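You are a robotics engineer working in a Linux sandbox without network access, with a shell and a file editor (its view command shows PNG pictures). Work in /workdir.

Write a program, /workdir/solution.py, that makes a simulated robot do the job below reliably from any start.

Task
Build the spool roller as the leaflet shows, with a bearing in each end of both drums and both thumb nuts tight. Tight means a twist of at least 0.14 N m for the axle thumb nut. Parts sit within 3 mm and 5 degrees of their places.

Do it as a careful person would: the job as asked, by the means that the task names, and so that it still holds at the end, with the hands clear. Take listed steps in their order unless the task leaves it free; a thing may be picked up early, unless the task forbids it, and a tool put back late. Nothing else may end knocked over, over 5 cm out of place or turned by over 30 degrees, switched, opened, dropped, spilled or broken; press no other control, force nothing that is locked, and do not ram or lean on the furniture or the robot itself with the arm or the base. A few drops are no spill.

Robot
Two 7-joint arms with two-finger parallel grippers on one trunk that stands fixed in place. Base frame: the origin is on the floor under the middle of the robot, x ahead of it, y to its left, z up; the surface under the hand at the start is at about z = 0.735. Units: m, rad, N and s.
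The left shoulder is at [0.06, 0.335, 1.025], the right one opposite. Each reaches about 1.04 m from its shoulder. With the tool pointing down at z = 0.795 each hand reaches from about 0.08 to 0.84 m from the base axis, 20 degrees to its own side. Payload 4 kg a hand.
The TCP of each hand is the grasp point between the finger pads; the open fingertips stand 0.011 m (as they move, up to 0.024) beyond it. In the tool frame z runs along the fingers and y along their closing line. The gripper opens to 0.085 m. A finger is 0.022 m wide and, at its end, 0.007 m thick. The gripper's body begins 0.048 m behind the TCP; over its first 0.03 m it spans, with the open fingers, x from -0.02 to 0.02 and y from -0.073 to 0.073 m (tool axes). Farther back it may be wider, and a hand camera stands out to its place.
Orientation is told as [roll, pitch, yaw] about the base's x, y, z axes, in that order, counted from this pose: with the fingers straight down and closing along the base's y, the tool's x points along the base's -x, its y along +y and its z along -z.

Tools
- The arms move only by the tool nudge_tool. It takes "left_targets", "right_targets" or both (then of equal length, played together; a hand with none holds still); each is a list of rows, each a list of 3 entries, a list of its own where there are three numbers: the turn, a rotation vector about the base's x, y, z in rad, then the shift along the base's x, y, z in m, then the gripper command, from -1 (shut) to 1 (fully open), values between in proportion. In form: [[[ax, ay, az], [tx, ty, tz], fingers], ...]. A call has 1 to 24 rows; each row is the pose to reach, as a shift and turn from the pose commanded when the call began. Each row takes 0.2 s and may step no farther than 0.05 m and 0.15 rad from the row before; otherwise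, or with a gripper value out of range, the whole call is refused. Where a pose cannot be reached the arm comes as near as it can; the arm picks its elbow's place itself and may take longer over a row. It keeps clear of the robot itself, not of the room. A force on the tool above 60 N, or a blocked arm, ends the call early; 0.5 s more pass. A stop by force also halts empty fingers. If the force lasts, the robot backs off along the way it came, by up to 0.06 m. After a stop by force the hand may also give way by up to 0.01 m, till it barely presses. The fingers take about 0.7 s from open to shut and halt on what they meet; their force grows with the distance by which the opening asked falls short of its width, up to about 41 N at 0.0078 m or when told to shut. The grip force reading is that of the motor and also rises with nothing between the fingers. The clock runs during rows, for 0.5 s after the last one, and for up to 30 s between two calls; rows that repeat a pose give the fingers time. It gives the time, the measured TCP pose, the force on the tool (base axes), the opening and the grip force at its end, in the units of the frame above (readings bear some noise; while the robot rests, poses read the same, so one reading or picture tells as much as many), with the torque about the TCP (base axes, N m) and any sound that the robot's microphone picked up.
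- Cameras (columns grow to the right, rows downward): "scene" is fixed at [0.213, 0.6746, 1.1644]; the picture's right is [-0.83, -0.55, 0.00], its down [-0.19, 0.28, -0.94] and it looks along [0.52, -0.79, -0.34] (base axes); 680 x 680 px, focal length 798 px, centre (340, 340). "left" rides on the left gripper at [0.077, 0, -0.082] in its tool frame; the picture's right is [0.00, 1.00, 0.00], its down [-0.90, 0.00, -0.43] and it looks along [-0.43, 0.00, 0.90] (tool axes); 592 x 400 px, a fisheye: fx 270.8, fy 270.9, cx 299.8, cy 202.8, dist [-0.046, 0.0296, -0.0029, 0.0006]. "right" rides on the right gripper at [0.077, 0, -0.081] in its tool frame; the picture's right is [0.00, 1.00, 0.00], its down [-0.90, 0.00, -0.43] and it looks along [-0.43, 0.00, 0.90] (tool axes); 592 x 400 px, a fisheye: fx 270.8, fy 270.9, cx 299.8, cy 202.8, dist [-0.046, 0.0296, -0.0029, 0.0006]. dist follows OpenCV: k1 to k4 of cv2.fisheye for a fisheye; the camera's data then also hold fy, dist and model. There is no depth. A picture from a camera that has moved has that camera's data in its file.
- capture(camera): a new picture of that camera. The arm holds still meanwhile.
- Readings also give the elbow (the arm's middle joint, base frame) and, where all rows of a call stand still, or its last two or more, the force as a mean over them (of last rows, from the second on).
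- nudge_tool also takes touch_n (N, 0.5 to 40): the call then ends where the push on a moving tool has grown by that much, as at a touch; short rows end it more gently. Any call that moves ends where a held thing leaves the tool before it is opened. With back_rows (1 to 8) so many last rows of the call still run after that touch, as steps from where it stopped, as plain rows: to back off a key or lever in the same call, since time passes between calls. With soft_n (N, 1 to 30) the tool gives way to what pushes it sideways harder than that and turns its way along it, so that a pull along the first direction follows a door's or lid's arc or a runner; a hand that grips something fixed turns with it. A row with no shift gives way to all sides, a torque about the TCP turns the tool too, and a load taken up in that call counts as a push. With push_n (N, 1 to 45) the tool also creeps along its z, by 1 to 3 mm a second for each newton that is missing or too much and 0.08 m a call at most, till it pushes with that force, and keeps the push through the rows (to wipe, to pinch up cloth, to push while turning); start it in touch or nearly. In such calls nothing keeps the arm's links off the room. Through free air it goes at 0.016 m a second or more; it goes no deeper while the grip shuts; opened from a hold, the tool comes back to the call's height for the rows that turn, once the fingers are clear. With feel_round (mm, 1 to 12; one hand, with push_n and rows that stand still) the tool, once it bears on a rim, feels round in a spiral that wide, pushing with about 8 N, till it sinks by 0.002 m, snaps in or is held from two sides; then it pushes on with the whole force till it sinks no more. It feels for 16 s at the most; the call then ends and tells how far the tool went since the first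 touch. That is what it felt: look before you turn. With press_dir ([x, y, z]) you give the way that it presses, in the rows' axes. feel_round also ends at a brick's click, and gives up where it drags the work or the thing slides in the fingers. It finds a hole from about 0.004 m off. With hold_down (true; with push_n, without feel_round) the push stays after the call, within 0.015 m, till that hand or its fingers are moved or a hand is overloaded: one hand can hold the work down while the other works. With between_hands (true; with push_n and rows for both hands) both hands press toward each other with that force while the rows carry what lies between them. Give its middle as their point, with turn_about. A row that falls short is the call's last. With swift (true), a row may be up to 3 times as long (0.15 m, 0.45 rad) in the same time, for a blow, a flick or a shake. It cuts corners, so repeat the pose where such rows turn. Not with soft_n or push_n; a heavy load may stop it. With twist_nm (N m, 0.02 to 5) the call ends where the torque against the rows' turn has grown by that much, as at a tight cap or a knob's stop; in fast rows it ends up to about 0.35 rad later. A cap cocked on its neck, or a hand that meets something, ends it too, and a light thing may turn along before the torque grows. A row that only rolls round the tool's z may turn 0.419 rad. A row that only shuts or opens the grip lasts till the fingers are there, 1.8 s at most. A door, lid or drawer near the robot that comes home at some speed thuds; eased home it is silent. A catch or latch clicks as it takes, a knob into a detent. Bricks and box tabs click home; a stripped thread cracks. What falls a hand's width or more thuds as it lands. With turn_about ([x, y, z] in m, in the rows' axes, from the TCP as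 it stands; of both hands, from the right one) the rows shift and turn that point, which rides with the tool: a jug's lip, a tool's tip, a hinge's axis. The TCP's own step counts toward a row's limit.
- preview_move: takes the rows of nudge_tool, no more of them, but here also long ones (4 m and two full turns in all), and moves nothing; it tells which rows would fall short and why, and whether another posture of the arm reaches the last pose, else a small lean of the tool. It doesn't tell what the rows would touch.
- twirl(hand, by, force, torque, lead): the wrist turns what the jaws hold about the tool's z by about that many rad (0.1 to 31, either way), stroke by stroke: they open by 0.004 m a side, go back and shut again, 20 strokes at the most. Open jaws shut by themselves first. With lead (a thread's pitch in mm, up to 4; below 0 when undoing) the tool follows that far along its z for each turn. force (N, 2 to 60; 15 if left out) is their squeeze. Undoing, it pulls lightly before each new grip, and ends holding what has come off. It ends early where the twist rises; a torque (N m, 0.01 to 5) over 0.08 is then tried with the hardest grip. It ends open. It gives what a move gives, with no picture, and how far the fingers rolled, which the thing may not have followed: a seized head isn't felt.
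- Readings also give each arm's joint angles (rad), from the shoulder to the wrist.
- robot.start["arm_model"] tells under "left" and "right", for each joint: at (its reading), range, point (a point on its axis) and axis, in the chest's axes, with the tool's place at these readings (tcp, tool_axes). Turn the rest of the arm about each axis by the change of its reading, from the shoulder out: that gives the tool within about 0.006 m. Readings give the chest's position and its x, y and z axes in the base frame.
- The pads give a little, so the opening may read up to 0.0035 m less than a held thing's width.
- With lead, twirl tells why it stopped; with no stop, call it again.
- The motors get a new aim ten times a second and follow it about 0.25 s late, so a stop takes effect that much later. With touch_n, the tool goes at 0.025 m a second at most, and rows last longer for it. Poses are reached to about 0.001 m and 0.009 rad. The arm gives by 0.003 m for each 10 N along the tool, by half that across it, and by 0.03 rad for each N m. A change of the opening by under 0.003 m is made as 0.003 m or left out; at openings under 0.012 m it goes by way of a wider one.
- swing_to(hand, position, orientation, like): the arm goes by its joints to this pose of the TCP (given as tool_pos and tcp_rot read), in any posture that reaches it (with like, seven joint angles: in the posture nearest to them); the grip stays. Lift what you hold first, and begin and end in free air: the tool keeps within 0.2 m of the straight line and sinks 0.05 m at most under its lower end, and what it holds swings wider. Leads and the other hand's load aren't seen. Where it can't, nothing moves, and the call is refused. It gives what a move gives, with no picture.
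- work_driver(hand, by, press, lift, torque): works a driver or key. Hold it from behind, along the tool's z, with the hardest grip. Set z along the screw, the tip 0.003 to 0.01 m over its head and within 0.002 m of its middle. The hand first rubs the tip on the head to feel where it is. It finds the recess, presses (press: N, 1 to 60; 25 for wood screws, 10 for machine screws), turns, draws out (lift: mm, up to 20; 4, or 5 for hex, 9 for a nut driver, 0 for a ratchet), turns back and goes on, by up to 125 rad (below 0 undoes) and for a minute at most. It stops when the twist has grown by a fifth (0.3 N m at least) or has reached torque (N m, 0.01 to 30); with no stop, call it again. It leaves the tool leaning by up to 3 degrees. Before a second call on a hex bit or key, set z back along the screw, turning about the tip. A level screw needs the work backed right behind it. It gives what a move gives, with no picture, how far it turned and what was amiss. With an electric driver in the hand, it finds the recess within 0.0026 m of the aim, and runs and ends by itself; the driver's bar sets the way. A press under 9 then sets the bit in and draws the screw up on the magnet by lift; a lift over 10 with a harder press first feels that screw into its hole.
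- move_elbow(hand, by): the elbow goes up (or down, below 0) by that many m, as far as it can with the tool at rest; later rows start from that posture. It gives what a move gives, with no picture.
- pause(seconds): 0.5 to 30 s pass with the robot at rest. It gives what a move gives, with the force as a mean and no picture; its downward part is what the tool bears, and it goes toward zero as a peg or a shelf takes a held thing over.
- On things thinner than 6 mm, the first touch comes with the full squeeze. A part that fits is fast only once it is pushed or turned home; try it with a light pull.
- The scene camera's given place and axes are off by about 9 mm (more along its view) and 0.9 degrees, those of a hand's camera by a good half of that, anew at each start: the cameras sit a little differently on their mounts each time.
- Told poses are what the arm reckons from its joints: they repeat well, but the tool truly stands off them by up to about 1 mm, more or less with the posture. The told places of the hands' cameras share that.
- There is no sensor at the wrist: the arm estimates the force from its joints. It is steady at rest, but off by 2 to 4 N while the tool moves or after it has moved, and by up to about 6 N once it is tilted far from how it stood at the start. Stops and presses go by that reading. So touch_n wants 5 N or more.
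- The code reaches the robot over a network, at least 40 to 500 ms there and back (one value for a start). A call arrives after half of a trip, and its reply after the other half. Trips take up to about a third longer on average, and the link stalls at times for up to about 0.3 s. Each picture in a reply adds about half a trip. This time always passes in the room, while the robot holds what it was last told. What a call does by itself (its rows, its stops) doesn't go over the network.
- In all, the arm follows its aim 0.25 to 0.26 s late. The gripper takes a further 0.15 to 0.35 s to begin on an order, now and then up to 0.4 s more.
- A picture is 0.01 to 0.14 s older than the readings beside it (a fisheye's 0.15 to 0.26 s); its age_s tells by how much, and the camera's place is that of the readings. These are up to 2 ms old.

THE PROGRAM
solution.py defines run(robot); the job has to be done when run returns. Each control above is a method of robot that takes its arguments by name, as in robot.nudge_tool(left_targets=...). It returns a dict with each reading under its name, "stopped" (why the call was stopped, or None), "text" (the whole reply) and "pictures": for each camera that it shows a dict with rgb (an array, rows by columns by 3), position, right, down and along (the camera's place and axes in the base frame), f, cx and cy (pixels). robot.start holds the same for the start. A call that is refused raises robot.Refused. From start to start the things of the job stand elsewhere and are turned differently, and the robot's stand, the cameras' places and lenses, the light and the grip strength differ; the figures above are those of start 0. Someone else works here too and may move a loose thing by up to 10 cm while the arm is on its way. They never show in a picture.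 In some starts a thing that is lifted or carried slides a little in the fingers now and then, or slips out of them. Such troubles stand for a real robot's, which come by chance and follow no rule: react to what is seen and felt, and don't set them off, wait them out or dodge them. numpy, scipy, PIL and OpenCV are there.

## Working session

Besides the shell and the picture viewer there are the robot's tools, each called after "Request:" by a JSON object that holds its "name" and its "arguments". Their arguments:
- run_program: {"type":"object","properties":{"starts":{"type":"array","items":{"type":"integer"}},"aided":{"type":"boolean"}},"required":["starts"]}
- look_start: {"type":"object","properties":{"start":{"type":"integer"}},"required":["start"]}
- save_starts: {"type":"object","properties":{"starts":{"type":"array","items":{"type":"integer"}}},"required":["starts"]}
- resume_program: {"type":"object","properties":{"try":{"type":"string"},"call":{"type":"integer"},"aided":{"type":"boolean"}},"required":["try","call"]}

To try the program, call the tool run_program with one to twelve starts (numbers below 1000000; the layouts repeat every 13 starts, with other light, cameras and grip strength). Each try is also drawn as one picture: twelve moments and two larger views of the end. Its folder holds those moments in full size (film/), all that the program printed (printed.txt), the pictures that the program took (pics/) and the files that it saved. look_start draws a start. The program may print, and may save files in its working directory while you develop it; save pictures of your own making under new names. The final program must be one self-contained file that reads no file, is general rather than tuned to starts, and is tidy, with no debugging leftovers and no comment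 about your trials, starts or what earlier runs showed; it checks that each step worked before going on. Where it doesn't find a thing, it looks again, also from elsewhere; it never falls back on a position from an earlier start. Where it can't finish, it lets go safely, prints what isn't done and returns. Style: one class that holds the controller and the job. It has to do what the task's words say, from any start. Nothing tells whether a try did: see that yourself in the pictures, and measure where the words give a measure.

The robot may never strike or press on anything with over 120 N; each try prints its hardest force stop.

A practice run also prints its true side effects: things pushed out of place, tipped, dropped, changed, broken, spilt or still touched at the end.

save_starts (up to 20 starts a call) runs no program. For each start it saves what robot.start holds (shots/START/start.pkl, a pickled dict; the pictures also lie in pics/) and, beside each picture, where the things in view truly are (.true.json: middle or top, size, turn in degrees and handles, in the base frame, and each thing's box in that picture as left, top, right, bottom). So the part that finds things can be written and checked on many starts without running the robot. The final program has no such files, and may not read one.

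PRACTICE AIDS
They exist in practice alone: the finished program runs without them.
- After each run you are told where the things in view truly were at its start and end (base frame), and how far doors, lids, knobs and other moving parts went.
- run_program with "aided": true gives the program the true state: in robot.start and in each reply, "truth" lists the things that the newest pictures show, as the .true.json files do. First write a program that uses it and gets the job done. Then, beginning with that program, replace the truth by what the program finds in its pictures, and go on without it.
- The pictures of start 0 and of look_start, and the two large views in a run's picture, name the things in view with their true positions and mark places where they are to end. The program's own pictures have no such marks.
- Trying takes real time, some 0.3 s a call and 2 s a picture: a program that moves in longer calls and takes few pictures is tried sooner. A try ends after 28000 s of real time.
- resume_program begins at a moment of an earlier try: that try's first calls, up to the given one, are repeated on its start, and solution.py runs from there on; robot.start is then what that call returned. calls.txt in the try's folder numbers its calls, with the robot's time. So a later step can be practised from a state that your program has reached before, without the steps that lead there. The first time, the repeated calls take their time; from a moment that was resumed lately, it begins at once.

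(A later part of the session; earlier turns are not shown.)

```bash
cd /workdir && cat src/a_geometry.py
```

```text
"""Builds the spool roller: two bearings, two drums, two more bearings, the loose cheek, two thumb nuts.

Parts are found by colour and measured by fitting their outlines to the pictures.  Every move is
checked against solid models of the hands and of the things on the table.
"""
from functools import lru_cache
from itertools import groupby, product
from types import SimpleNamespace

import cv2
import numpy as np
from scipy.linalg import block_diag
from scipy.spatial.transform import Rotation

cv2.setNumThreads(1)

MM = 0.001
UP = np.array([0.0, 0.0, 1.0])
TABLE = 0.735
BOARD = TABLE + 11 * MM
HANDS = ("left", "right")
OTHER = {"left": "right", "right": "left"}
SIDE = {"left": 1.0, "right": -1.0}


# ---------------------------------------------------------------- poses (4 x 4 matrices)

def unit(v):
    return v / (np.linalg.norm(v, axis=-1, keepdims=True) + 1e-12)


def turn(vector):
    return Rotation.from_rotvec(vector).as_matrix()


def turn_vector(matrix):
    return Rotation.from_matrix(matrix).as_rotvec()


def frame(position=(0, 0, 0), rotation=np.eye(3)):
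    pose = np.eye(4)
    pose[:3, :3], pose[:3, 3] = rotation, position
    return pose


def apply(pose, points):
    return np.asarray(points) @ pose[:3, :3].T + pose[:3, 3]


def shifted(pose, shift):
    return frame(pose[:3, 3] + shift, pose[:3, :3])


def nudged(pose, twist):
    """The pose shifted and turned about its own origin, both in base axes."""
    return frame(pose[:3, 3] + twist[:3], turn(twist[3:]) @ pose[:3, :3])


def twist_between(start, end):
    return np.r_[end[:3, 3] - start[:3, 3], turn_vector(end[:3, :3] @ start[:3, :3].T)]


def near(start, end, distance, angle=0.1):
    twist = twist_between(start, end)
    return np.linalg.norm(twist[:3]) < distance and np.linalg.norm(twist[3:]) < angle


def heading(vector):
    return np.degrees(np.arctan2(vector[1], vector[0]))


def wrapped(degrees):
    return (degrees + 180.0) % 360.0 - 180.0


def leaning(azimuth, tilt):
    """The rotation whose z leans by tilt from straight up toward azimuth (degrees)."""
    return turn(np.radians(azimuth) * UP) @ turn([0, np.radians(tilt), 0])


def pointing(azimuth, tilt):
    """Tool axes with the fingers tilted from straight down toward azimuth, the camera ahead."""
    return leaning(azimuth, -tilt) @ np.diag([1.0, -1.0, -1.0])


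def tilt_of(pose):
    return np.degrees(np.arccos(np.clip(pose[2, 2], -1, 1)))


# ---------------------------------------------------------------- solids
# One row a solid: centre, half sizes, round or not, colour, axes.

PLAIN, ORANGE, BLUE, RED, BRASS, BLACK, STEEL, GREY, HOLE, EYE = range(10)
NO_SOLIDS = np.zeros((0, 17))


def block(centre, half, colour=PLAIN, rotation=np.eye(3)):
    return np.r_[np.array(centre) * MM, np.array(half) * MM, 0, colour, rotation.ravel()][None]


def rod(radius, low, high, colour=PLAIN, x=0.0):
    solid = block((x, 0, (low + high) / 2), (radius, radius, (high - low) / 2), colour)
    solid[0, 6] = 1
    return solid


def placed(solids, pose):
    solids = solids.copy()
    solids[:, :3] = apply(pose, solids[:, :3])
    solids[:, 8:] = (pose[:3, :3] @ solids[:, 8:].reshape(-1, 3, 3)).reshape(-1, 9)
    return solids


def in_solid_axes(vectors, solids):
    axes = solids[:, 8:].reshape(-1, 3, 3).transpose(1, 0, 2).reshape(3, -1)
    return (vectors @ axes).reshape(len(vectors), len(solids), 3)


def local_points(points, solids):
    return in_solid_axes(points, solids) - np.einsum("mi,mij->mj", solids[:, :3], solids[:, 8:].reshape(-1, 3, 3))


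def distances(points, solids):
    """Signed distance of each point from each solid."""
    local = local_points(points, solids)
    beyond = np.abs(local) - solids[:, 3:6]
    rods = solids[:, 6] > 0
    beyond[:, rods, 0] = np.hypot(local[:, rods, 0], local[:, rods, 1]) - solids[rods, 3]
    beyond[:, rods, 1] = -1
    return np.linalg.norm(np.maximum(beyond, 0), axis=2) + np.minimum(beyond.max(2), 0)


def ray_depths(origin, rays, solids):
    """How far each ray runs to each solid; infinite where it misses."""
    start, way = local_points(origin[None], solids), in_solid_axes(rays, solids) + 1e-12
    middle, spread = -start / way, solids[:, 3:6] / np.abs(way)
    rods = solids[:, 6] > 0
    s, w = start[:, rods, :2], way[:, rods, :2]
    square = (w * w).sum(2)
    nearest = -(s * w).sum(2) / square
    inside = nearest ** 2 - ((s * s).sum(2) - solids[rods, 3] ** 2) / square
    middle[:, rods, 0], spread[:, rods, 0] = nearest, np.sign(inside) * np.sqrt(np.abs(inside))
    enter, leave = (middle - spread).max(2), (middle + spread).min(2)
    return np.where((enter < leave) & (enter > 0), enter, np.inf)


def as_balls(solids):
    """Balls (centre, radius) that fill the solids."""
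    balls = []
    for solid in solids:
        half = solid[3:6]
        radius = max(half.min(), half.max() / 12)
        room = np.maximum(half - radius, 0)
        steps = [np.linspace(-r, r, int(np.ceil(1.8 * r / radius)) + 1) for r in room]
        centres = np.array(list(product(*steps)))
        if solid[6]:
            centres[:, :2] *= np.minimum(1, room[0] / (np.hypot(*centres[:, :2].T) + 1e-9))[:, None]
        balls.append(np.c_[centres @ solid[8:].reshape(3, 3).T + solid[:3], np.full(len(centres), radius)])
    return np.vstack(balls)


def fingertip(opening):
    """How far the fingertips stand beyond the TCP."""
    return np.interp(opening, [0.025, 0.045, 0.06, 0.085], [0.024, 0.022, 0.019, 0.011])


def hand_solids(opening):
    """Fingers, gripper, camera and last arm link, in the tool frame."""
    gap, tip = opening / MM / 2, fingertip(opening) / MM
    solids = [block((0, 0, -66), (20, max(60, gap + 31), 18)), rod(42, -150, -72), rod(47, -360, -140),
              block((84, 0, -97), (17, 17, 17)), block((55, 0, -112), (25, 12, 12)),
              block((-45, 0, -115), (12, 20, 22)), block((55, 0, -165), (25, 45, 20))]
    for side in (-1, 1):
        solids += [block((0, side * (gap + 3.75), tip - 19), (11, 3.75, 19)),
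                   block((0, side * (gap + 9), tip - 30), (11, 6, 11)),
                   block((0, side * (gap + 16), tip - 53), (19, 17, 15))]
    return np.vstack(solids)


# ---------------------------------------------------------------- outlines
# One row a point of an edge: place, tangent, outward direction, the normals of the two faces that
# meet there, colour, and how squarely the first face has to be seen.

def edge_rows(points, tangents, outward, first, second, colour, squareness=0.0):
    columns = [np.broadcast_to(c, points.shape) for c in (points * MM, tangents, outward, first, second)]
    return np.c_[np.hstack(columns), np.full(len(points), colour), np.full(len(points), squareness)]


def circle(radius, count, x=0.0):
    angle = np.linspace(0, 2 * np.pi, 2 * count + 1)[1::2]
    normals = np.c_[np.cos(angle), np.sin(angle), 0 * angle]
    return radius * normals + [x, 0, 0], normals


def polygon(corners, step):
    """Points and outward normals along a counterclockwise line."""
    points, normals = [], []
    for a, b in zip(corners, corners[1:]):
        way = np.r_[np.subtract(b, a), 0]
        count = max(1, round(np.linalg.norm(way) / step))
        points += [np.r_[a, 0] + way * (k + 0.5) / count for k in range(count)]
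        normals += [np.cross(unit(way), UP)] * count
    return np.array(points), np.array(normals)


def rims(line, low, high, colour):
    """The lower and upper edge of a wall that stands on the line."""
    points, normals = line
    return np.vstack([edge_rows(points + z * UP, np.cross(UP, normals), normals + cap, cap, normals, colour)
                      for z, cap in ((low, -UP), (high, UP))])


def flanks(radius, low, high, count, colour, x=0.0):
    """Lines along a cylinder, of which a camera sees the two at its sides."""
    points, normals = circle(radius, 36, x)
    half = turn(UP * np.pi / 36)
    return np.vstack([edge_rows(points + z * UP, UP, normals, normals @ half, normals @ half.T, colour)
                      for z in np.linspace(low, high, count + 2)[1:-1]])


def marking(line, z, facing, colour, inward=False, squareness=0.3):
    """The border of a patch of colour on a flat face."""
    points, normals = line
    return edge_rows(points + z * UP, np.cross(UP, normals), -normals if inward else normals, facing * UP,
                     0 * UP, colour, squareness)


def placed_edges(edges, pose):
    edges = edges.copy()
    edges[:, :15] = (edges[:, :15].reshape(-1, 3) @ pose[:3, :3].T).reshape(-1, 15)
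    edges[:, :3] += pose[:3, 3]
    return edges


# ---------------------------------------------------------------- the kit (mm, about each part's middle)

AXLE_X = 50.0
AXLE_TIP = 92.5


def model(solids, edges, colour, radius, height, stand=0.0):
    """Stand is the height of the peg or supports on which the kit holds the part."""
    return SimpleNamespace(solids=np.vstack(solids), edges=np.vstack(edges), colour=colour, radius=radius * MM,
                           height=height * MM, stand=stand * MM)


def cheek_model(with_axles):
    lobe = [(AXLE_X + 15 * np.cos(a), 15 * np.sin(a)) for a in np.radians(np.linspace(15, 142, 13))]
    half = [(0, -13), (28, -13), (36, -23), (72.6, -23), (72.9, -18.5), (66, -2)] + lobe + [(36, 8.7), (0, 9.3)]
    corners = half + [(-x, y) for x, y in half[-2::-1]]
    solids, edges = [block((0, -2, 0), (50, 10.5, 3.5), ORANGE)], [rims(polygon(corners, 3), -3.5, 3.5, ORANGE)]
    for x in (-AXLE_X, AXLE_X):
        solids += [rod(14.6, -3.5, 3.5, ORANGE, x), block((1.02 * x, -11, 0), (14.5, 11.5, 3.5), ORANGE),
                   block((1.3 * x, -19, 0), (6, 3.5, 3.5), ORANGE)]
        if with_axles:
            solids.append(rod(4, 3.5, AXLE_TIP, STEEL, x))
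            edges.append(flanks(4, 20, 88, 10, STEEL, x))
        else:
            points, normals = circle(4.3, 20, x)
            edges.append(rims((points, -normals), -3.5, 3.5, EYE))
    return model(solids, edges, ORANGE, 20, 7, 0 if with_axles else 9)


def bearing_model():
    edges = [marking(circle(radius, 28), 3.5 * end, end, RED, inward)
             for end in (-1, 1) for radius, inward in ((9.3, False), (6.1, True))]
    return model([rod(11, -3.5, 3.5)], edges, RED, 11, 7, 7)


def drum_model():
    solids = [rod(15, -37, 37, BLUE), rod(18, -37, -34, BLUE), rod(18, 34, 37, BLUE)]
    edges = [rims(circle(18, 40), -37, -34, BLUE), rims(circle(18, 40), 34, 37, BLUE), flanks(15, -34, 34, 14, BLUE)]
    return model(solids, edges, BLUE, 18, 74)


def nut_model():
    edges = [rims(circle(12.2, 32), -2.5, 7, BLACK), flanks(12.2, -2.5, 7, 3, BLACK),
             marking(circle(4, 16), 7, 1, HOLE), marking(circle(4, 10), -7, -1, HOLE, squareness=0.6),
             rims(circle(7.5, 24), -7, -2.5, BRASS), flanks(7.5, -7, -2.5, 2, BRASS)]
    return model([rod(12.2, -2.5, 7, BLACK), rod(7.5, -7, -2.5, BRASS)], edges, BLACK, 12.2, 14)


def board_model():
    line = polygon([(-300, -150), (300, -150), (300, 150), (-300, 150), (-300, -150)], 15)
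    return model([block((0, 0, -5.5), (300, 150, 5.5))], [marking(line, 0, 1, GREY, squareness=0.1)], GREY, 0, 11)


MODELS = {"axle cheek": cheek_model(True), "loose cheek": cheek_model(False), "drum": drum_model(),
          "bearing": bearing_model(), "nut": nut_model(), "board": board_model()}
STANDS = {"bearing": np.vstack([rod(4, -3.5, 0.5), rod(8, -10.5, -3.5)]),
          "loose cheek": np.vstack([block((x, -2, -8), (5, 14, 4.5)) for x in (-27, 27)])}
LEAFLET = block((0, 240, 115), (225, 25, 150), PLAIN, turn([np.radians(-25), 0, 0]))
TABLE_TOP = block((700, 0, TABLE / MM - 50), (900, 1200, 50))

# The leaflet's steps: the part, its places along the axle cheek, and the height of its middle above the cheek's.
STEPS = (("lower bearing", "bearing", (-AXLE_X, AXLE_X), 7.0),
         ("drum", "drum", (-AXLE_X, AXLE_X), 41.5),
         ("upper bearing", "bearing", (-AXLE_X, AXLE_X), 76.0),
         ("loose cheek", "loose cheek", (0.0,), 83.0),
         ("thumb nut", "nut", (-AXLE_X, AXLE_X), 94.0))
```

```bash
cd /workdir && cat src/d_planning.py src/c_finding.py
```

```text
# ---------------------------------------------------------------- reach, room and grips

SHOULDER = {hand: np.array([0.06, 0.335 * SIDE[hand], 1.025]) for hand in HANDS}
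UPPER_ARM, FOREARM, WRIST = 0.421, 0.314, 0.3095
CARRY_HEIGHT = BOARD + 114 * MM
AZIMUTHS = range(0, 360, 15)
PARKED = {hand: frame((0.6, 0.41 * SIDE[hand], 0.98), pointing(-10 * SIDE[hand], 15)) for hand in HANDS}
AT_EASE = {hand: frame((0.58, 0.18 * SIDE[hand], 0.92), pointing(-20 * SIDE[hand], 0)) for hand in HANDS}
ALOFT = {hand: np.array([0.47, 0.3 * SIDE[hand], 1.15]) for hand in HANDS}
FROM_TOP = frame(rotation=pointing(180, -40)) @ frame((0, 0, -30 * MM))
EASY_JOINTS = [0.0, 0.3, 0.0, 1.4, 0.0, 1.4, 0.0]
PITCH, STROKE_STEP, TIGHT = 1.25 * MM, 10, 0.16

# The line along which the pads touch a part (its middle and half its length), the part's width there,
# and how far beyond the TCP that line is best held, all in mm.
HOLDS = {"bearing": ((0, 0, 0), 3, 22, 19), "loose cheek": ((0, -1.85, 0), 3.2, 22.3, 19),
         "nut": ((0, 0, 2.25), 4.5, 24.4, 19), "drum": ((0, 0, 35.5), 1.5, 36, 10), "lying drum": ((0, 0, 0), 9, 30, 18.5)}
ROUGH_HOLDS = [((offset, 0, 0), 2, 26, 17) for offset in (0, 6, -6)]

# Tilts of the hand and what each costs: the best ones let its camera see both the part and the axle.
FITTING_TILTS = {"bearing": {37: 0, 25: 0.5, 15: 0.8, 0: 1}, "drum": {20: 0, 10: 0.5, 30: 0.7, 0: 1},
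                 "loose cheek": {45: 0, 30: 0.5, 15: 1, 0: 1.3}}
TURNING_TILTS = {tilt: (tilt / 60) ** 2 for tilt in range(-40, 61, 10)}


def azimuth_of(hand, pose):
    """Where the hand's camera side faces, counted so that the wrist can turn from any value to any other."""
    middle = -25 * SIDE[hand]
    return middle + wrapped(heading(pose[:3, 1]) + 90 - middle)


def arm_joints(hand, pose):
    """The elbow, when it is as high as it can be, and the wrist."""
    wrist = pose[:3, 3] - WRIST * pose[:3, 2]
    span, way = np.linalg.norm(wrist - SHOULDER[hand]), unit(wrist - SHOULDER[hand])
    along = (span ** 2 + UPPER_ARM ** 2 - FOREARM ** 2) / (2 * span)
    return SHOULDER[hand] + along * way + max(UPPER_ARM ** 2 - along ** 2, 0) ** 0.5 * unit(UP - way * way[2]), wrist


def strain(hand, pose):
    """How awkward the pose is for the arm; infinite if it is out of reach."""
    elbow, wrist = arm_joints(hand, pose)
    span = np.linalg.norm(wrist - SHOULDER[hand])
    swing = azimuth_of(hand, pose) - heading(wrist - SHOULDER[hand])
    if not 0.35 < span < 0.727 or abs(swing) > 156 or unit(wrist - elbow) @ pose[:3, 2] < -0.35:
        return np.inf
    stretch, crossing = max(span - 0.66, 0.45 - span, 0), max(0.05 - SIDE[hand] * wrist[1], 0)
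    return (swing / 90) ** 2 + (stretch / 0.05) ** 2 + (crossing / 0.1) ** 2


@lru_cache(maxsize=None)
def hand_balls(opening):
    """The hand as balls in the tool frame, with the corners of its fingertips."""
    corners = product((-11 * MM, 11 * MM), np.outer((-1, 1), (opening / 2, opening / 2 + 7.5 * MM)).ravel())
    return np.vstack([as_balls(hand_solids(opening))] + [(x, y, fingertip(opening), 0) for x, y in corners])


def gaps(hand, pose, balls, solids):
    """How near the balls that ride with the tool, and the arm, come to each solid."""
    elbow, wrist = arm_joints(hand, pose)
    arm = np.c_[np.vstack([np.linspace(SHOULDER[hand], elbow, 7), np.linspace(elbow, wrist, 6)]), np.full(13, 0.055)]
    balls = np.vstack([np.c_[apply(pose, balls[:, :3]), balls[:, 3]], arm])
    return (distances(balls[:, :3], solids) - balls[:, 3:]).min(0)


def raised(pose, balls, way=UP):
    """The pose drawn back until everything that rides with the tool is above the tallest part."""
    lowest = (apply(pose, balls[:, :3])[:, 2] - balls[:, 3]).min()
    return shifted(pose, way * max(CARRY_HEIGHT - lowest, 0) / way[2])


def sweep(hand, start, end):
    """Small steps from start to end that turn the way round which the wrist can."""
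    swing = np.radians(azimuth_of(hand, end) - azimuth_of(hand, start)) * np.r_[0, 0, 0, UP]
    twist = twist_between(start, nudged(end, -swing))
    count = 1 + int(max(np.linalg.norm(twist[:3]) / 0.04, np.linalg.norm(np.abs(twist[3:]) + np.abs(swing[3:])) / 0.135))
    return [nudged(nudged(start, twist * share), swing * share) for share in np.linspace(0, 1, count + 1)[1:]]


def route(hand, start, end, balls, solids):
    """The lowest way from start to end that is in reach and keeps clear, or None."""
    least = min(12 * MM, *(gaps(hand, pose, balls, solids).min() - 2 * MM for pose in (start, end)))
    level = min(raised(pose, balls)[2, 3] for pose in (start, end))
    for height in level + np.array([0, 0.015, 0.035, 0.07, 0.12, 0.18, 0.25]):
        corners = [raised(shifted(pose, max(height - pose[2, 3], 0) * UP), balls) for pose in (start, end)]
        legs = [sweep(hand, a, b) for a, b in zip([start] + corners, corners + [end]) if not np.allclose(a, b)]
        poses = sum(legs, [])
        if all(np.linalg.norm(arm_joints(hand, pose)[1] - SHOULDER[hand]) < 0.731
               and gaps(hand, pose, balls, solids).min() > least for pose in poses):
            return poses
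    return None


def cheapest(hand, poses, balls, solids, dislike=None, load=(), straight=False):
    """The cost of the best of the poses, and that pose.  The first two solids are the table and the board.

    The hand comes from above, or straight along its fingers, and has to reach that far with its load.
    """
    best, costs = (np.inf, None), [strain(hand, pose) + (dislike(pose) if dislike else 0) for pose in poses]
    for index in np.argsort(costs):
        pose, cost = poses[index], costs[index]
        if cost >= best[0]:
            break
        above = raised(pose, np.vstack([balls, *load]), -pose[:3, 2] if straight else UP)
        if np.isfinite(strain(hand, above)):
            way = twist_between(pose, above)
            room = np.min([gaps(hand, nudged(pose, way * share), balls, solids) for share in (0, 0.15, 0.5, 1)], 0)
            cost += 2 * (np.clip(1 - room[2:] / (12 * MM), 0, 1) ** 2).sum()
            if room.min() > 0.5 * MM and cost < best[0]:
                best = cost, pose
    return best


def hold_of(part):
    return HOLDS["lying drum" if part.kind == "drum" and not is_level(part.pose) else part.kind]


def design_grip(hold, rotation, rests):
    """The cost and the pose, in the part's frame, of the fullest grip with these tool axes.

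    The fingertips stay off the floor at each rest: a pose of the part and the floor's height there.
    """
    middle, half, width, depth = (np.multiply(value, MM) for value in hold)
    tip = fingertip(width)
    spots = np.array(list(product(np.arange(-8, 8.1, 0.5), [0], np.arange(6, 27, 0.5)))) * MM
    line = spots[:, None] + np.linspace(-half, half, 21)[:, None] * rotation[2]
    bare = 1 - ((np.abs(line[..., 0]) < 10.5 * MM) & (line[..., 2] < tip - 0.3 * MM)).mean(1)
    cost = (3 * bare) ** 2 + ((spots - depth * UP) ** 2).sum(1) / (12 * MM) ** 2
    for pose, floor in rests:
        corners = np.array(list(product((-11 * MM, 11 * MM), np.multiply((-1, 1), width / 2 + 16 * MM), [tip]))) - spots[:, None]
        cost[apply(pose, middle)[2] + (corners @ (pose[2, :3] @ rotation)).min(1) < floor + 1.2 * MM] = np.inf
    cost[bare > 0.65] = np.inf
    return cost.min(), frame(middle - rotation @ spots[cost.argmin()], rotation)


def spun(position, lean=0, azimuths=AZIMUTHS):
    return [frame(position, leaning(azimuth, lean)) for azimuth in azimuths]


def same_poses(part):
    """The poses that a part's roundness makes equal to its own, each with its y about level."""
    if part.colour == ORANGE:
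        return [part.pose]
    axis = part.pose[:3, 2] * (-1 if part.kind != "nut" and part.pose[2, 2] < 0 else 1)
    if is_level(part.pose):
        return spun(part.pose[:3, 3], 0 if axis[2] > 0 else 180)
    rotation = leaning(heading(axis), np.degrees(np.arccos(axis[2])))
    return [frame(part.pose[:3, 3], rotation @ turn(np.radians(roll) * UP)) for roll in (0, 7, -7, 14, -14)]


def right_way_up(part):
    return is_level(part.pose) and (part.kind != "nut" or part.pose[2, 2] > 0)


# ---------------------------------------------------------------- finding things

def top_grid(cell, reach):
    """Points at the board's height, in rows along x, as far as the arms work."""
    axes = np.arange(0.65 - reach, 0.65 + reach, cell), np.arange(-1.5 * reach, 1.5 * reach, cell), BOARD
    return np.stack(np.meshgrid(*axes, indexing="ij"), -1)[:, :, 0]


def unhidden(view, points, solids):
    eye = view.pose[:3, 3]
    depths = ray_depths(eye, unit(points - eye), solids).min(1, initial=np.inf)
    return in_picture(view, project(view, points)) & (depths > np.linalg.norm(points - eye, axis=1))


def find_board(views):
    """The board's pose, with its y toward the leaflet, from where the table's wood shows round it."""
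    cell = 10 * MM
    grid = top_grid(cell, 0.5)
    seen, wood = np.zeros((2,) + grid.shape[:2], np.float32)
    for view in views:
        shown = unhidden(view, grid.reshape(-1, 3), view.hands).reshape(seen.shape)
        rgb = sample(view, project(view, grid))
        seen += shown
        wood += shown & (standout(rgb, GREY) < -0.25) & (standout(rgb, ORANGE) < 0.55)
    bare = np.where(wood > 0, -2, np.minimum(seen, 1)).astype(np.float32)
    wood /= np.maximum(seen, 1)
    offsets = np.stack(np.meshgrid(*[np.arange(-42, 43) * cell] * 2, indexing="ij"), -1)
    trials = []
    for angle in np.radians(np.arange(0, 180, 2)):
        axes = turn(angle * UP)
        beyond = (np.abs(offsets @ axes[:2, :2]) - [0.3, 0.15]).max(-1)
        inside, band = (beyond < 0).astype(np.float32), (np.abs(beyond - 0.02) < 0.02).astype(np.float32)
        score = sum(cv2.filter2D(field, -1, mask / mask.sum(), borderType=cv2.BORDER_CONSTANT)
                    for field, mask in ((bare, inside), (wood, band)))
        trials.append((score.max(), frame(grid.reshape(-1, 3)[score.argmax()], axes)))
    score, pose = max(trials, key=lambda trial: trial[0])
    local = apply(np.linalg.inv(pose), grid)
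    strips = [(np.abs(local[..., 0]) < 0.17) & (np.abs(local[..., 1] - side * 0.24) < 0.06) for side in (1, -1)]
    near, far = (wood[strip & (seen > 0)].sum() / ((seen[strip] > 0).sum() + 20) for strip in strips)
    board = new_thing("board", pose if near < far else pose @ frame(rotation=turn(np.pi * UP)))
    board.match = score
    return board


def floor_under(board, points):
    return np.where((np.abs(apply(np.linalg.inv(board.pose), points)[..., :2]) < [0.3, 0.15]).all(-1), BOARD, TABLE)


def colour_strength(rgb, colour):
    """How strongly a top view shows the colour: from 1 on it counts."""
    red, green, blue = np.moveaxis(rgb / (rgb.mean(2, keepdims=True) + 10), 2, 0)
    if colour == BLACK:
        disc = cv2.getStructuringElement(cv2.MORPH_ELLIPSE, (25, 25))
        return cv2.GaussianBlur(cv2.morphologyEx(np.log(rgb.max(2) + 10), cv2.MORPH_BLACKHAT, disc), (0, 0), 3.5) / 0.28
    return np.clip({ORANGE: (red - green) / 0.5, BLUE: (2 * blue - red - green) / 0.9,
                    RED: np.minimum(red - green, 3 * (red + 2 * blue - 3 * green)) / 0.2}[colour], 0, 2)


def patches(views, colour, board, blockers):
    """The middle and lengthwise heading of each patch of the colour that the views agree on."""
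    level, least, most = {ORANGE: (10, 100, 2500), BLUE: (30, 80, 2500), RED: (10, 8, 200), BLACK: (8, 1, 9)}[colour]
    grid = top_grid(2 * MM, 0.4)
    grid[..., 2] = cv2.blur(floor_under(board, grid), (9, 9)) + level * MM
    blockers = np.vstack([blockers, placed(LEAFLET, board.pose)])
    total, seen = np.zeros((2,) + grid.shape[:2])
    for view in views:
        coarse = grid[1::3, 1::3]
        shown = np.linalg.norm(coarse - view.pose[:3, 3], axis=2) < 0.42
        shown[shown] = unhidden(view, coarse[shown], np.vstack([view.hands, blockers]))
        shown = cv2.erode(cv2.resize(shown.astype(np.float32), grid.shape[1::-1]), np.ones((3, 3)))
        weight = shown / np.linalg.norm(grid - view.pose[:3, 3], axis=2) ** 2
        total += weight * colour_strength(cv2.GaussianBlur(sample(view, project(view, grid)), (0, 0), 0.6), colour)
        seen += weight
    strength = total / (seen + 1)
    if colour == BLACK:
        strength *= strength >= cv2.dilate(strength, np.ones((9, 9)))
    count, labels = cv2.connectedComponents(cv2.morphologyEx(np.uint8(strength > 0.8), cv2.MORPH_CLOSE, np.ones((5, 5))))
    for label in range(1, count):
        points, weights = grid[labels == label], np.maximum(strength[labels == label], 0) ** 3
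        if least <= len(points) <= most:
            middle = weights @ points / weights.sum()
            yield middle, heading(np.linalg.eigh((points - middle).T @ (points - middle))[1][:, -1])


def resting_ways(part, length):
    """How a part may lie: its rotation, the height of its middle above the floor, and its leeway."""
    flat = (part.height + part.stand) / 2
    if part.colour == ORANGE:
        return [(leaning(length + flip, 0), flat, LEVEL) for flip in (0, 180)]
    if part.kind == "drum":
        return [(np.eye(3), flat, LEVEL), (leaning(length, 90), part.radius, LEVEL)]
    level = [(leaning(0, tilt), flat, LEVEL) for tilt in ((0, 180) if part.kind == "nut" else (0,))]
    return level + [(leaning(azimuth, tilt), part.radius, FREE) for azimuth in range(0, 360, 30) for tilt in (50, 92)]


def evidence(thing):
    return thing.matched.sum() - 0.5 * thing.expected.sum()


def all_solids(things):
    return np.vstack([NO_SOLIDS] + [placed(thing.solids, thing.pose) for thing in things if thing.pose is not None])


def is_level(pose):
    return abs(pose[2, 2]) > np.cos(np.radians(14))


def identify(part, point, length, views, board, obstacles):
    """The part, lying in the way that explains best what the views show at the point."""
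    def remoteness(view):
        shown = unhidden(view, point + MM * circle(14, 8)[0], np.vstack([view.hands, obstacles])).mean()
        return np.linalg.norm(point - view.pose[:3, 3]) + 1 - shown

    views = sorted(views, key=remoteness)[:4]
    sight, long = point - views[0].pose[:3, 3], part.colour == ORANGE
    reach = max(4, round((12 if long else 6) * MM * views[0].picture["f"] / np.linalg.norm(sight)))
    floors = set(floor_under(board, point + circle(15 * MM + part.height / 2, 8)[0]))
    trials = []
    for (rotation, height, leeway), floor in product(resting_ways(part, length), floors):
        middle = on_level(views[0], unit(sight)[None], floor + height)[0]
        offsets = np.outer((-20, 20), rotation[:, 0]) if long else circle(7, 5 * (leeway is LEVEL))[0]
        for offset in [0, *offsets]:
            trials.append(copy_of(part, pose=frame(middle + offset * MM, rotation), leeway=leeway))
            fit(trials[-1:], views[:1], obstacles, (reach, reach // 2, 3, 2))
    trials = sorted(trials, key=evidence)
    trials = [trial for leeway in (LEVEL, FREE) for trial in [t for t in trials if t.leeway is leeway][-4:]]
    for trial in trials:
        fit([trial], views[::-1], obstacles, (6, 3, 2, 2))
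    return max((trial for trial in trials if trial.leeway is LEVEL or not is_level(trial.pose)), key=evidence)


def settle(thing, board):
    """Puts a level thing at the nearest height at which it can rest."""
    if thing.leeway is LEVEL:
        rest = floor_under(board, thing.pose[:3, 3]) + (thing.height / 2 if is_level(thing.pose) else thing.radius)
        gap = min(rest - thing.pose[2, 3], rest + thing.stand - thing.pose[2, 3], key=abs)
        thing.pose, thing.leeway = shifted(thing.pose, gap * UP * (abs(gap) < 20 * MM)), RESTING


def convincing(thing, obstacles):
    """The views show enough of the thing, its axles too if it has any, and it isn't inside another."""
    axles = thing.expected[:, STEEL].sum()
    return (thing.match > 0.5 and evidence(thing) > 5 and (axles < 15 or thing.matched[:, STEEL].sum() > 0.3 * axles)
            and distances(thing.pose[None, :3, 3], obstacles).min(initial=1) > 2 * MM)


def find_things(part, views, board, known):
    """Things like the part that the views show, besides those known; the clearest first."""
    found = []
    for point, length in patches(views, part.colour, board, all_solids(known)):
        obstacles = all_solids(known + found)
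        if distances(point[None], obstacles).min(initial=1) > 6 * MM:
            thing = identify(part, point, length, views, board, obstacles)
            if convincing(thing, obstacles):
                found.append(thing)
    return sorted(found, key=evidence, reverse=True)


def camera_correction(views, board):
    """How the camera truly sits on its mount, from views of the same parts from several sides."""
    for seed in views:
        things = []
        for kind in ("axle cheek", "loose cheek", "drum", "bearing"):
            things += [thing for thing in find_things(new_thing(kind), [seed], board, things) if thing.leeway is LEVEL]
        if not any(thing.colour == ORANGE for thing in things):
            continue
        ordered = sorted(views, key=lambda view: np.linalg.norm(twist_between(seed.pose, view.pose)[3:]))
        correction = np.eye(4)
        for count in range(2, len(views) + 3):
            if count > len(views):
                for thing in things:
                    settle(thing, board)
            corrected = [copy_of(view, pose=view.pose @ correction) for view in ordered[:count]]
            correction = correction @ fit(things, corrected, NO_SOLIDS, (14, 8, 4, 2) if count <= len(views) else (3, 2),
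                                          MOUNTING)
        if max(thing.match for thing in things if thing.colour == ORANGE) > 0.7:
            return correction
    return None
```

```bash
cd /workdir && cat src/b_vision.py; ls runs/020_start17; cat runs/020_start17/printed.txt | head -80
```

```text
# ---------------------------------------------------------------- pictures

# For each colour: weights of red, green and blue that make it stand out, and the least step of that
# sum, as a share of the brightness, that counts as an edge.  No weights: any change counts.
CUES = {ORANGE: ((1, -1, 0), 0.25), EYE: ((1, -1, 0), 0.25), BLUE: ((-0.5, -0.5, 1), 0.25),
        RED: ((1, -0.5, -0.5), 0.18), BRASS: ((0, 1, -1), 0.2), GREY: ((-1, 0, 1), 0.15),
        HOLE: ((-0.33, -0.33, -0.33), 0.25), BLACK: ((0, 0, 0), 0.12), STEEL: ((0, 0, 0), 0.12),
        PLAIN: ((0, 0, 0), 0.12)}
CUE_TABLE = np.array([np.r_[CUES[colour]] for colour in sorted(CUES)], np.float32)


def camera_pose(picture):
    axes = np.column_stack([picture["right"], picture["down"], picture["along"]])
    return frame(picture["position"], Rotation.from_matrix(axes).as_matrix())


def lens_factor(picture, angle):
    return 1 + sum(k * angle ** (2 * n + 2) for n, k in enumerate(picture["dist"]))


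def focal_lengths(picture):
    return np.array([picture["f"], picture.get("fy", picture["f"])])


def project(view, points):
    picture, local = view.picture, (points - view.pose[:3, 3]) @ view.pose[:3, :3]
    if "dist" in picture:
        off_axis = np.hypot(local[..., 0], local[..., 1]) + 1e-12
        angle = np.minimum(np.arctan2(off_axis, local[..., 2]), 1.5)
        scale = angle * lens_factor(picture, angle) / off_axis
    else:
        scale = 1 / np.maximum(local[..., 2], 1e-3)
    return local[..., :2] * scale[..., None] * focal_lengths(picture) + [picture["cx"], picture["cy"]]


def rays_through(view, pixels):
    picture = view.picture
    flat = (np.asarray(pixels, float) - [picture["cx"], picture["cy"]]) / focal_lengths(picture)
    if "dist" in picture:
        angle = off_axis = np.hypot(flat[:, 0], flat[:, 1]) + 1e-12
        for _ in range(6):
            angle = off_axis / lens_factor(picture, angle)
        flat = flat * (np.tan(np.minimum(angle, 1.5)) / off_axis)[:, None]
    return unit(np.c_[flat, np.ones(len(flat))]) @ view.pose[:3, :3].T


def on_level(view, rays, z):
    eye = view.pose[:3, 3]
    return eye + rays * ((z - eye[2]) / np.minimum(rays[:, 2], -0.02))[:, None]


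def in_picture(view, pixels, border=6):
    picture = view.picture
    rows, columns = picture["rgb"].shape[:2]
    inside = (np.abs(pixels - [columns / 2, rows / 2]) < [columns / 2 - border, rows / 2 - border]).all(-1)
    if "dist" in picture:
        inside &= np.hypot(pixels[..., 0] - columns / 2, pixels[..., 1] - rows / 2) < columns / 2 - border - 6
    return inside


def sample(view, pixels):
    pixels = pixels.astype(np.float32)
    return cv2.remap(view.picture["rgb"], pixels[..., 0], pixels[..., 1], cv2.INTER_LINEAR).astype(np.float32)


def standout(rgb, colour):
    return rgb @ CUE_TABLE[colour, :3] / (rgb.mean(-1) + 10)


def near_sight(eye, centre, radius, solids):
    """The solids that may cover, or lie behind, a ball as seen from the eye."""
    way, offsets = unit(centre - eye), solids[:, :3] - eye
    along = offsets @ way
    aside = np.linalg.norm(offsets - along[:, None] * way, axis=1)
    cone = 1.2 * radius * np.maximum(along / np.linalg.norm(centre - eye), 1)
    return solids[aside < np.linalg.norm(solids[:, 3:6], axis=1) + cone]


def seen_edges(view, edges, solids):
    """Those edge points that the view should show, with the direction across the edge."""
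    eye = view.pose[:3, 3]
    back = unit(eye - edges[:, :3])
    shown = ((back * edges[:, 9:12]).sum(1) > edges[:, 16]) != ((back * edges[:, 12:15]).sum(1) > 0)
    edges, back = edges[shown], back[shown]
    shown = in_picture(view, project(view, edges[:, :3]))
    edges, back = edges[shown], back[shown]
    across = unit(np.cross(edges[:, 3:6], back))
    across *= np.sign((across * edges[:, 6:9]).sum(1))[:, None]
    if len(edges):
        centre = edges[:, :3].mean(0)
        solids = near_sight(eye, centre, np.linalg.norm(edges[:, :3] - centre, axis=1).max(), solids)
        probes = edges[:, :3] + 0.8 * MM * across + 0.3 * MM * edges[:, 9:12] - eye
        depths = ray_depths(eye, unit(probes), solids)
        covered = depths < np.linalg.norm(probes, axis=1)[:, None] - 1 * MM
        blended = np.isfinite(depths) & (solids[:, 7] == edges[:, 15:16])
        shown = ~(covered | blended).any(1)
        edges, across = edges[shown], across[shown]
    return edges[:, :3], across, edges[:, 15].astype(int)


def edge_offsets(view, points, across, colours, reach):
    """Searches across each edge point for the edge: its offset in pixels, and whether there is one."""
    pixel = np.linalg.norm(points - view.pose[:3, 3], axis=1) / view.picture["f"]
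    steps = np.arange(-reach - 2.5, reach + 2.6, 0.5)
    rgb = sample(view, project(view, points[:, None] + (across * pixel[:, None])[:, None] * steps[:, None]))
    weights, least = CUE_TABLE[colours, :3], CUE_TABLE[colours, 3]
    level, brightness = np.einsum("nkc,nc->nk", rgb, weights), rgb.mean(2) + 10
    by_hue = np.abs(weights.sum(1)) < 0.1
    share = np.where(by_hue[:, None], level / brightness, np.sign(weights.sum(1))[:, None] * np.log(brightness))
    drop = share[:, :-4] - share[:, 4:]
    slope = np.maximum(level[:, :-2] - level[:, 2:], 0)[:, 1:-1]
    free = ~weights.any(1)
    if free.any():
        logs = np.log(rgb[free] + 10)
        drop[free] = np.sqrt(((logs[:, :-4] - logs[:, 4:]) ** 2).mean(2))
        slope[free] = ((rgb[free][:, :-2] - rgb[free][:, 2:]) ** 2).sum(2)[:, 1:-1]
    steps = steps[2:-2]
    rows = np.arange(len(points))
    best = 3 + (drop * np.exp(-0.5 * (steps / reach) ** 2))[:, 3:-3].argmax(1)
    window = best[:, None] + np.arange(-3, 4)
    mass = slope[rows[:, None], window] ** 2 + 1e-6
    peak = drop[rows, best]
    found = (peak > least) & (peak >= 0.9 * drop[rows[:, None], window].max(1))
    glow = 0.25 * np.isin(colours, (ORANGE, EYE)) - 0.3 * (colours == BLUE)
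    return (mass * steps[window]).sum(1) / mass.sum(1) - glow, found, pixel


def edge_pulls(view, edges, solids, reach):
    """For the edges found: their points, the pixels that a metre of shift is worth, their offsets.

    Also, by colour, how many edge points the view should show and how many it does show in place.
    """
    points, across, colours = seen_edges(view, edges, solids)
    if len(points) < 6:
        return np.zeros((0, 3)), np.zeros((0, 3)), np.zeros(0), np.zeros((2, len(CUE_TABLE)))
    offsets, found, pixel = edge_offsets(view, points, across, colours, reach)
    in_place = found / (1 + (offsets / 1.3) ** 4)
    counts = [np.bincount(colours, weights, len(CUE_TABLE)) for weights in (None, in_place)]
    return points[found], (across / pixel[:, None])[found], offsets[found], np.array(counts)


def fit(things, views, obstacles, reaches=(6, 3, 2, 2), mount=None):
    """Moves the things until their outlines lie on the edges in the views, and notes how well they do.

    A thing's leeway says how far it may shift and turn; all views but the last may slip a little.
    Given the leeway of the camera on its mount, this corrects the camera too and returns that.
    """
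    slips = [SLIP] * (len(views) - 1) + [SLIP * (1e-3 if mount is None else 1)]
    leeways = [thing.leeway for thing in things] + slips + [SLIP * 1e-3 if mount is None else mount]
    stiffness = block_diag(*[np.linalg.inv(leeway @ leeway.T) for leeway in leeways])
    state = np.zeros((len(leeways), 6))
    starts = [thing.pose for thing in things]
    for reach in reaches:
        solids = np.vstack([obstacles] + [placed(thing.solids, thing.pose) for thing in things])
        counts = np.zeros((len(things), len(views), 2, len(CUE_TABLE)))
        rows, offsets = [], []
        for v, view in enumerate(views):
            mounted = view.pose @ nudged(np.eye(4), state[-1])
            slipped = SimpleNamespace(picture=view.picture, pose=nudged(mounted, state[len(things) + v]))
            eye, axes, blockers = slipped.pose[:3, 3], slipped.pose[:3, :3], np.vstack([solids, view.hands])
            for n, thing in enumerate(things):
                points, pull, offset, counts[n, v] = edge_pulls(slipped, placed_edges(thing.edges, thing.pose),
                                                                blockers, reach)
                row, lever = np.zeros((len(pull), len(leeways), 6)), np.cross(points - eye, pull)
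                row[:, n] = np.c_[pull, np.cross(points - thing.pose[:3, 3], pull)]
                row[:, len(things) + v] = -np.c_[pull, lever]
                row[:, -1] = -np.c_[pull @ axes, lever @ axes]
                rows.append(row.reshape(len(pull), state.size))
                offsets.append(offset)
        rows, offsets = np.vstack(rows), np.concatenate(offsets)
        step = np.zeros(state.size)
        for softness in (reach / 2, reach / 3, reach / 4):
            weighted = rows.T / (1 + ((offsets - rows @ step) / softness) ** 2)
            step = np.linalg.solve(weighted @ rows + stiffness, weighted @ offsets - stiffness @ state.ravel())
        state += step.reshape(-1, 6)
        for thing, start, twist, count in zip(things, starts, state, counts):
            thing.pose, thing.expected, thing.matched = nudged(start, twist), count[:, 0], count[:, 1]
            thing.match = thing.matched.sum() / (thing.expected.sum() + 5)
    return nudged(np.eye(4), state[-1])


def leeway_of(shift, turns, axes=np.eye(3)):
    """Standard deviations (mm, degrees) along and about the given axes."""
    return np.kron(np.eye(2), axes) @ np.diag(np.r_[np.multiply(shift, MM), np.radians(turns)])


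SLIP = leeway_of((0.5, 0.5, 0.5), (0.12, 0.12, 0.12))
RESTING = leeway_of((10, 10, 0.05), (0.02, 0.02, 15))
LEVEL = leeway_of((10, 10, 4), (0.02, 0.02, 15))
FREE = leeway_of((6, 6, 3), (15, 15, 15))
ON_AXLE = leeway_of((0.3, 0.3, 5), (0.2, 0.2, 0.2))
MOUNTING = leeway_of((5, 5, 5), (0.5, 0.5, 0.5))


def new_thing(kind, pose=None, leeway=RESTING):
    """A thing whose pose is None isn't known to be anywhere."""
    return SimpleNamespace(kind=kind, pose=pose, leeway=leeway, match=0.0, **vars(MODELS[kind]))


def copy_of(thing, **changes):
    return SimpleNamespace(**{**vars(thing), **changes})
calls.txt
dev.log
film
film.png
pics
printed.txt
shots.pkl
solution.py
lower bearing 1: the bearing slipped out of the right hand
lower bearing 1: in place
lower bearing 2: the bearing slipped out of the right hand
lower bearing 2: the bearing slipped out of the right hand
lower bearing 2: in place
drum 1: the drum slipped out of the right hand
drum 1: in place
drum 2: the drum met something as it was put down
drum 2: the drum met something as it was put down
drum 2: the drum met something as it was put down
drum 2: the drum met something as it was put down
drum 2: the drum met something as it was put down
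drum 2: the drum met something as it was put down
drum 2: the drum met something as it was put down
drum 2: the drum met something as it was put down
drum 2: the drum met something as it was put down
drum 2: the drum met something as it was put down
drum 2: the drum slipped out of the left hand
drum 2: in place
upper bearing 1: the bearing slipped out of the left hand
upper bearing 1: in place
upper bearing 2: the bearing slipped out of the left hand
upper bearing 2: in place
loose cheek: the loose cheek slipped out of the right hand
loose cheek: in place
thumb nut 1: the nut slipped out of the left hand
thumb nut 1: the nut slipped out of the right hand
thumb nut 1: in place
thumb nut 2: the nut slipped out of the left hand
thumb nut 2: the nut slipped out of the left hand
thumb nut 2: the right hand was stopped on its way
thumb nut 2: the right hand was stopped on its way
thumb nut 2: the right hand was stopped on its way
thumb nut 2: the right hand was stopped on its way
thumb nut 2: the right hand was stopped on its way
thumb nut 2: a nut is no longer where it was
thumb nut 2: the nut is no longer where it was
thumb nut 2: a nut is no longer where it was
thumb nut 2: no nut is to be seen
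thumb nut 2: no nut is to be seen
gave up on the thumb nut 2
Not done: thumb nut 2
```

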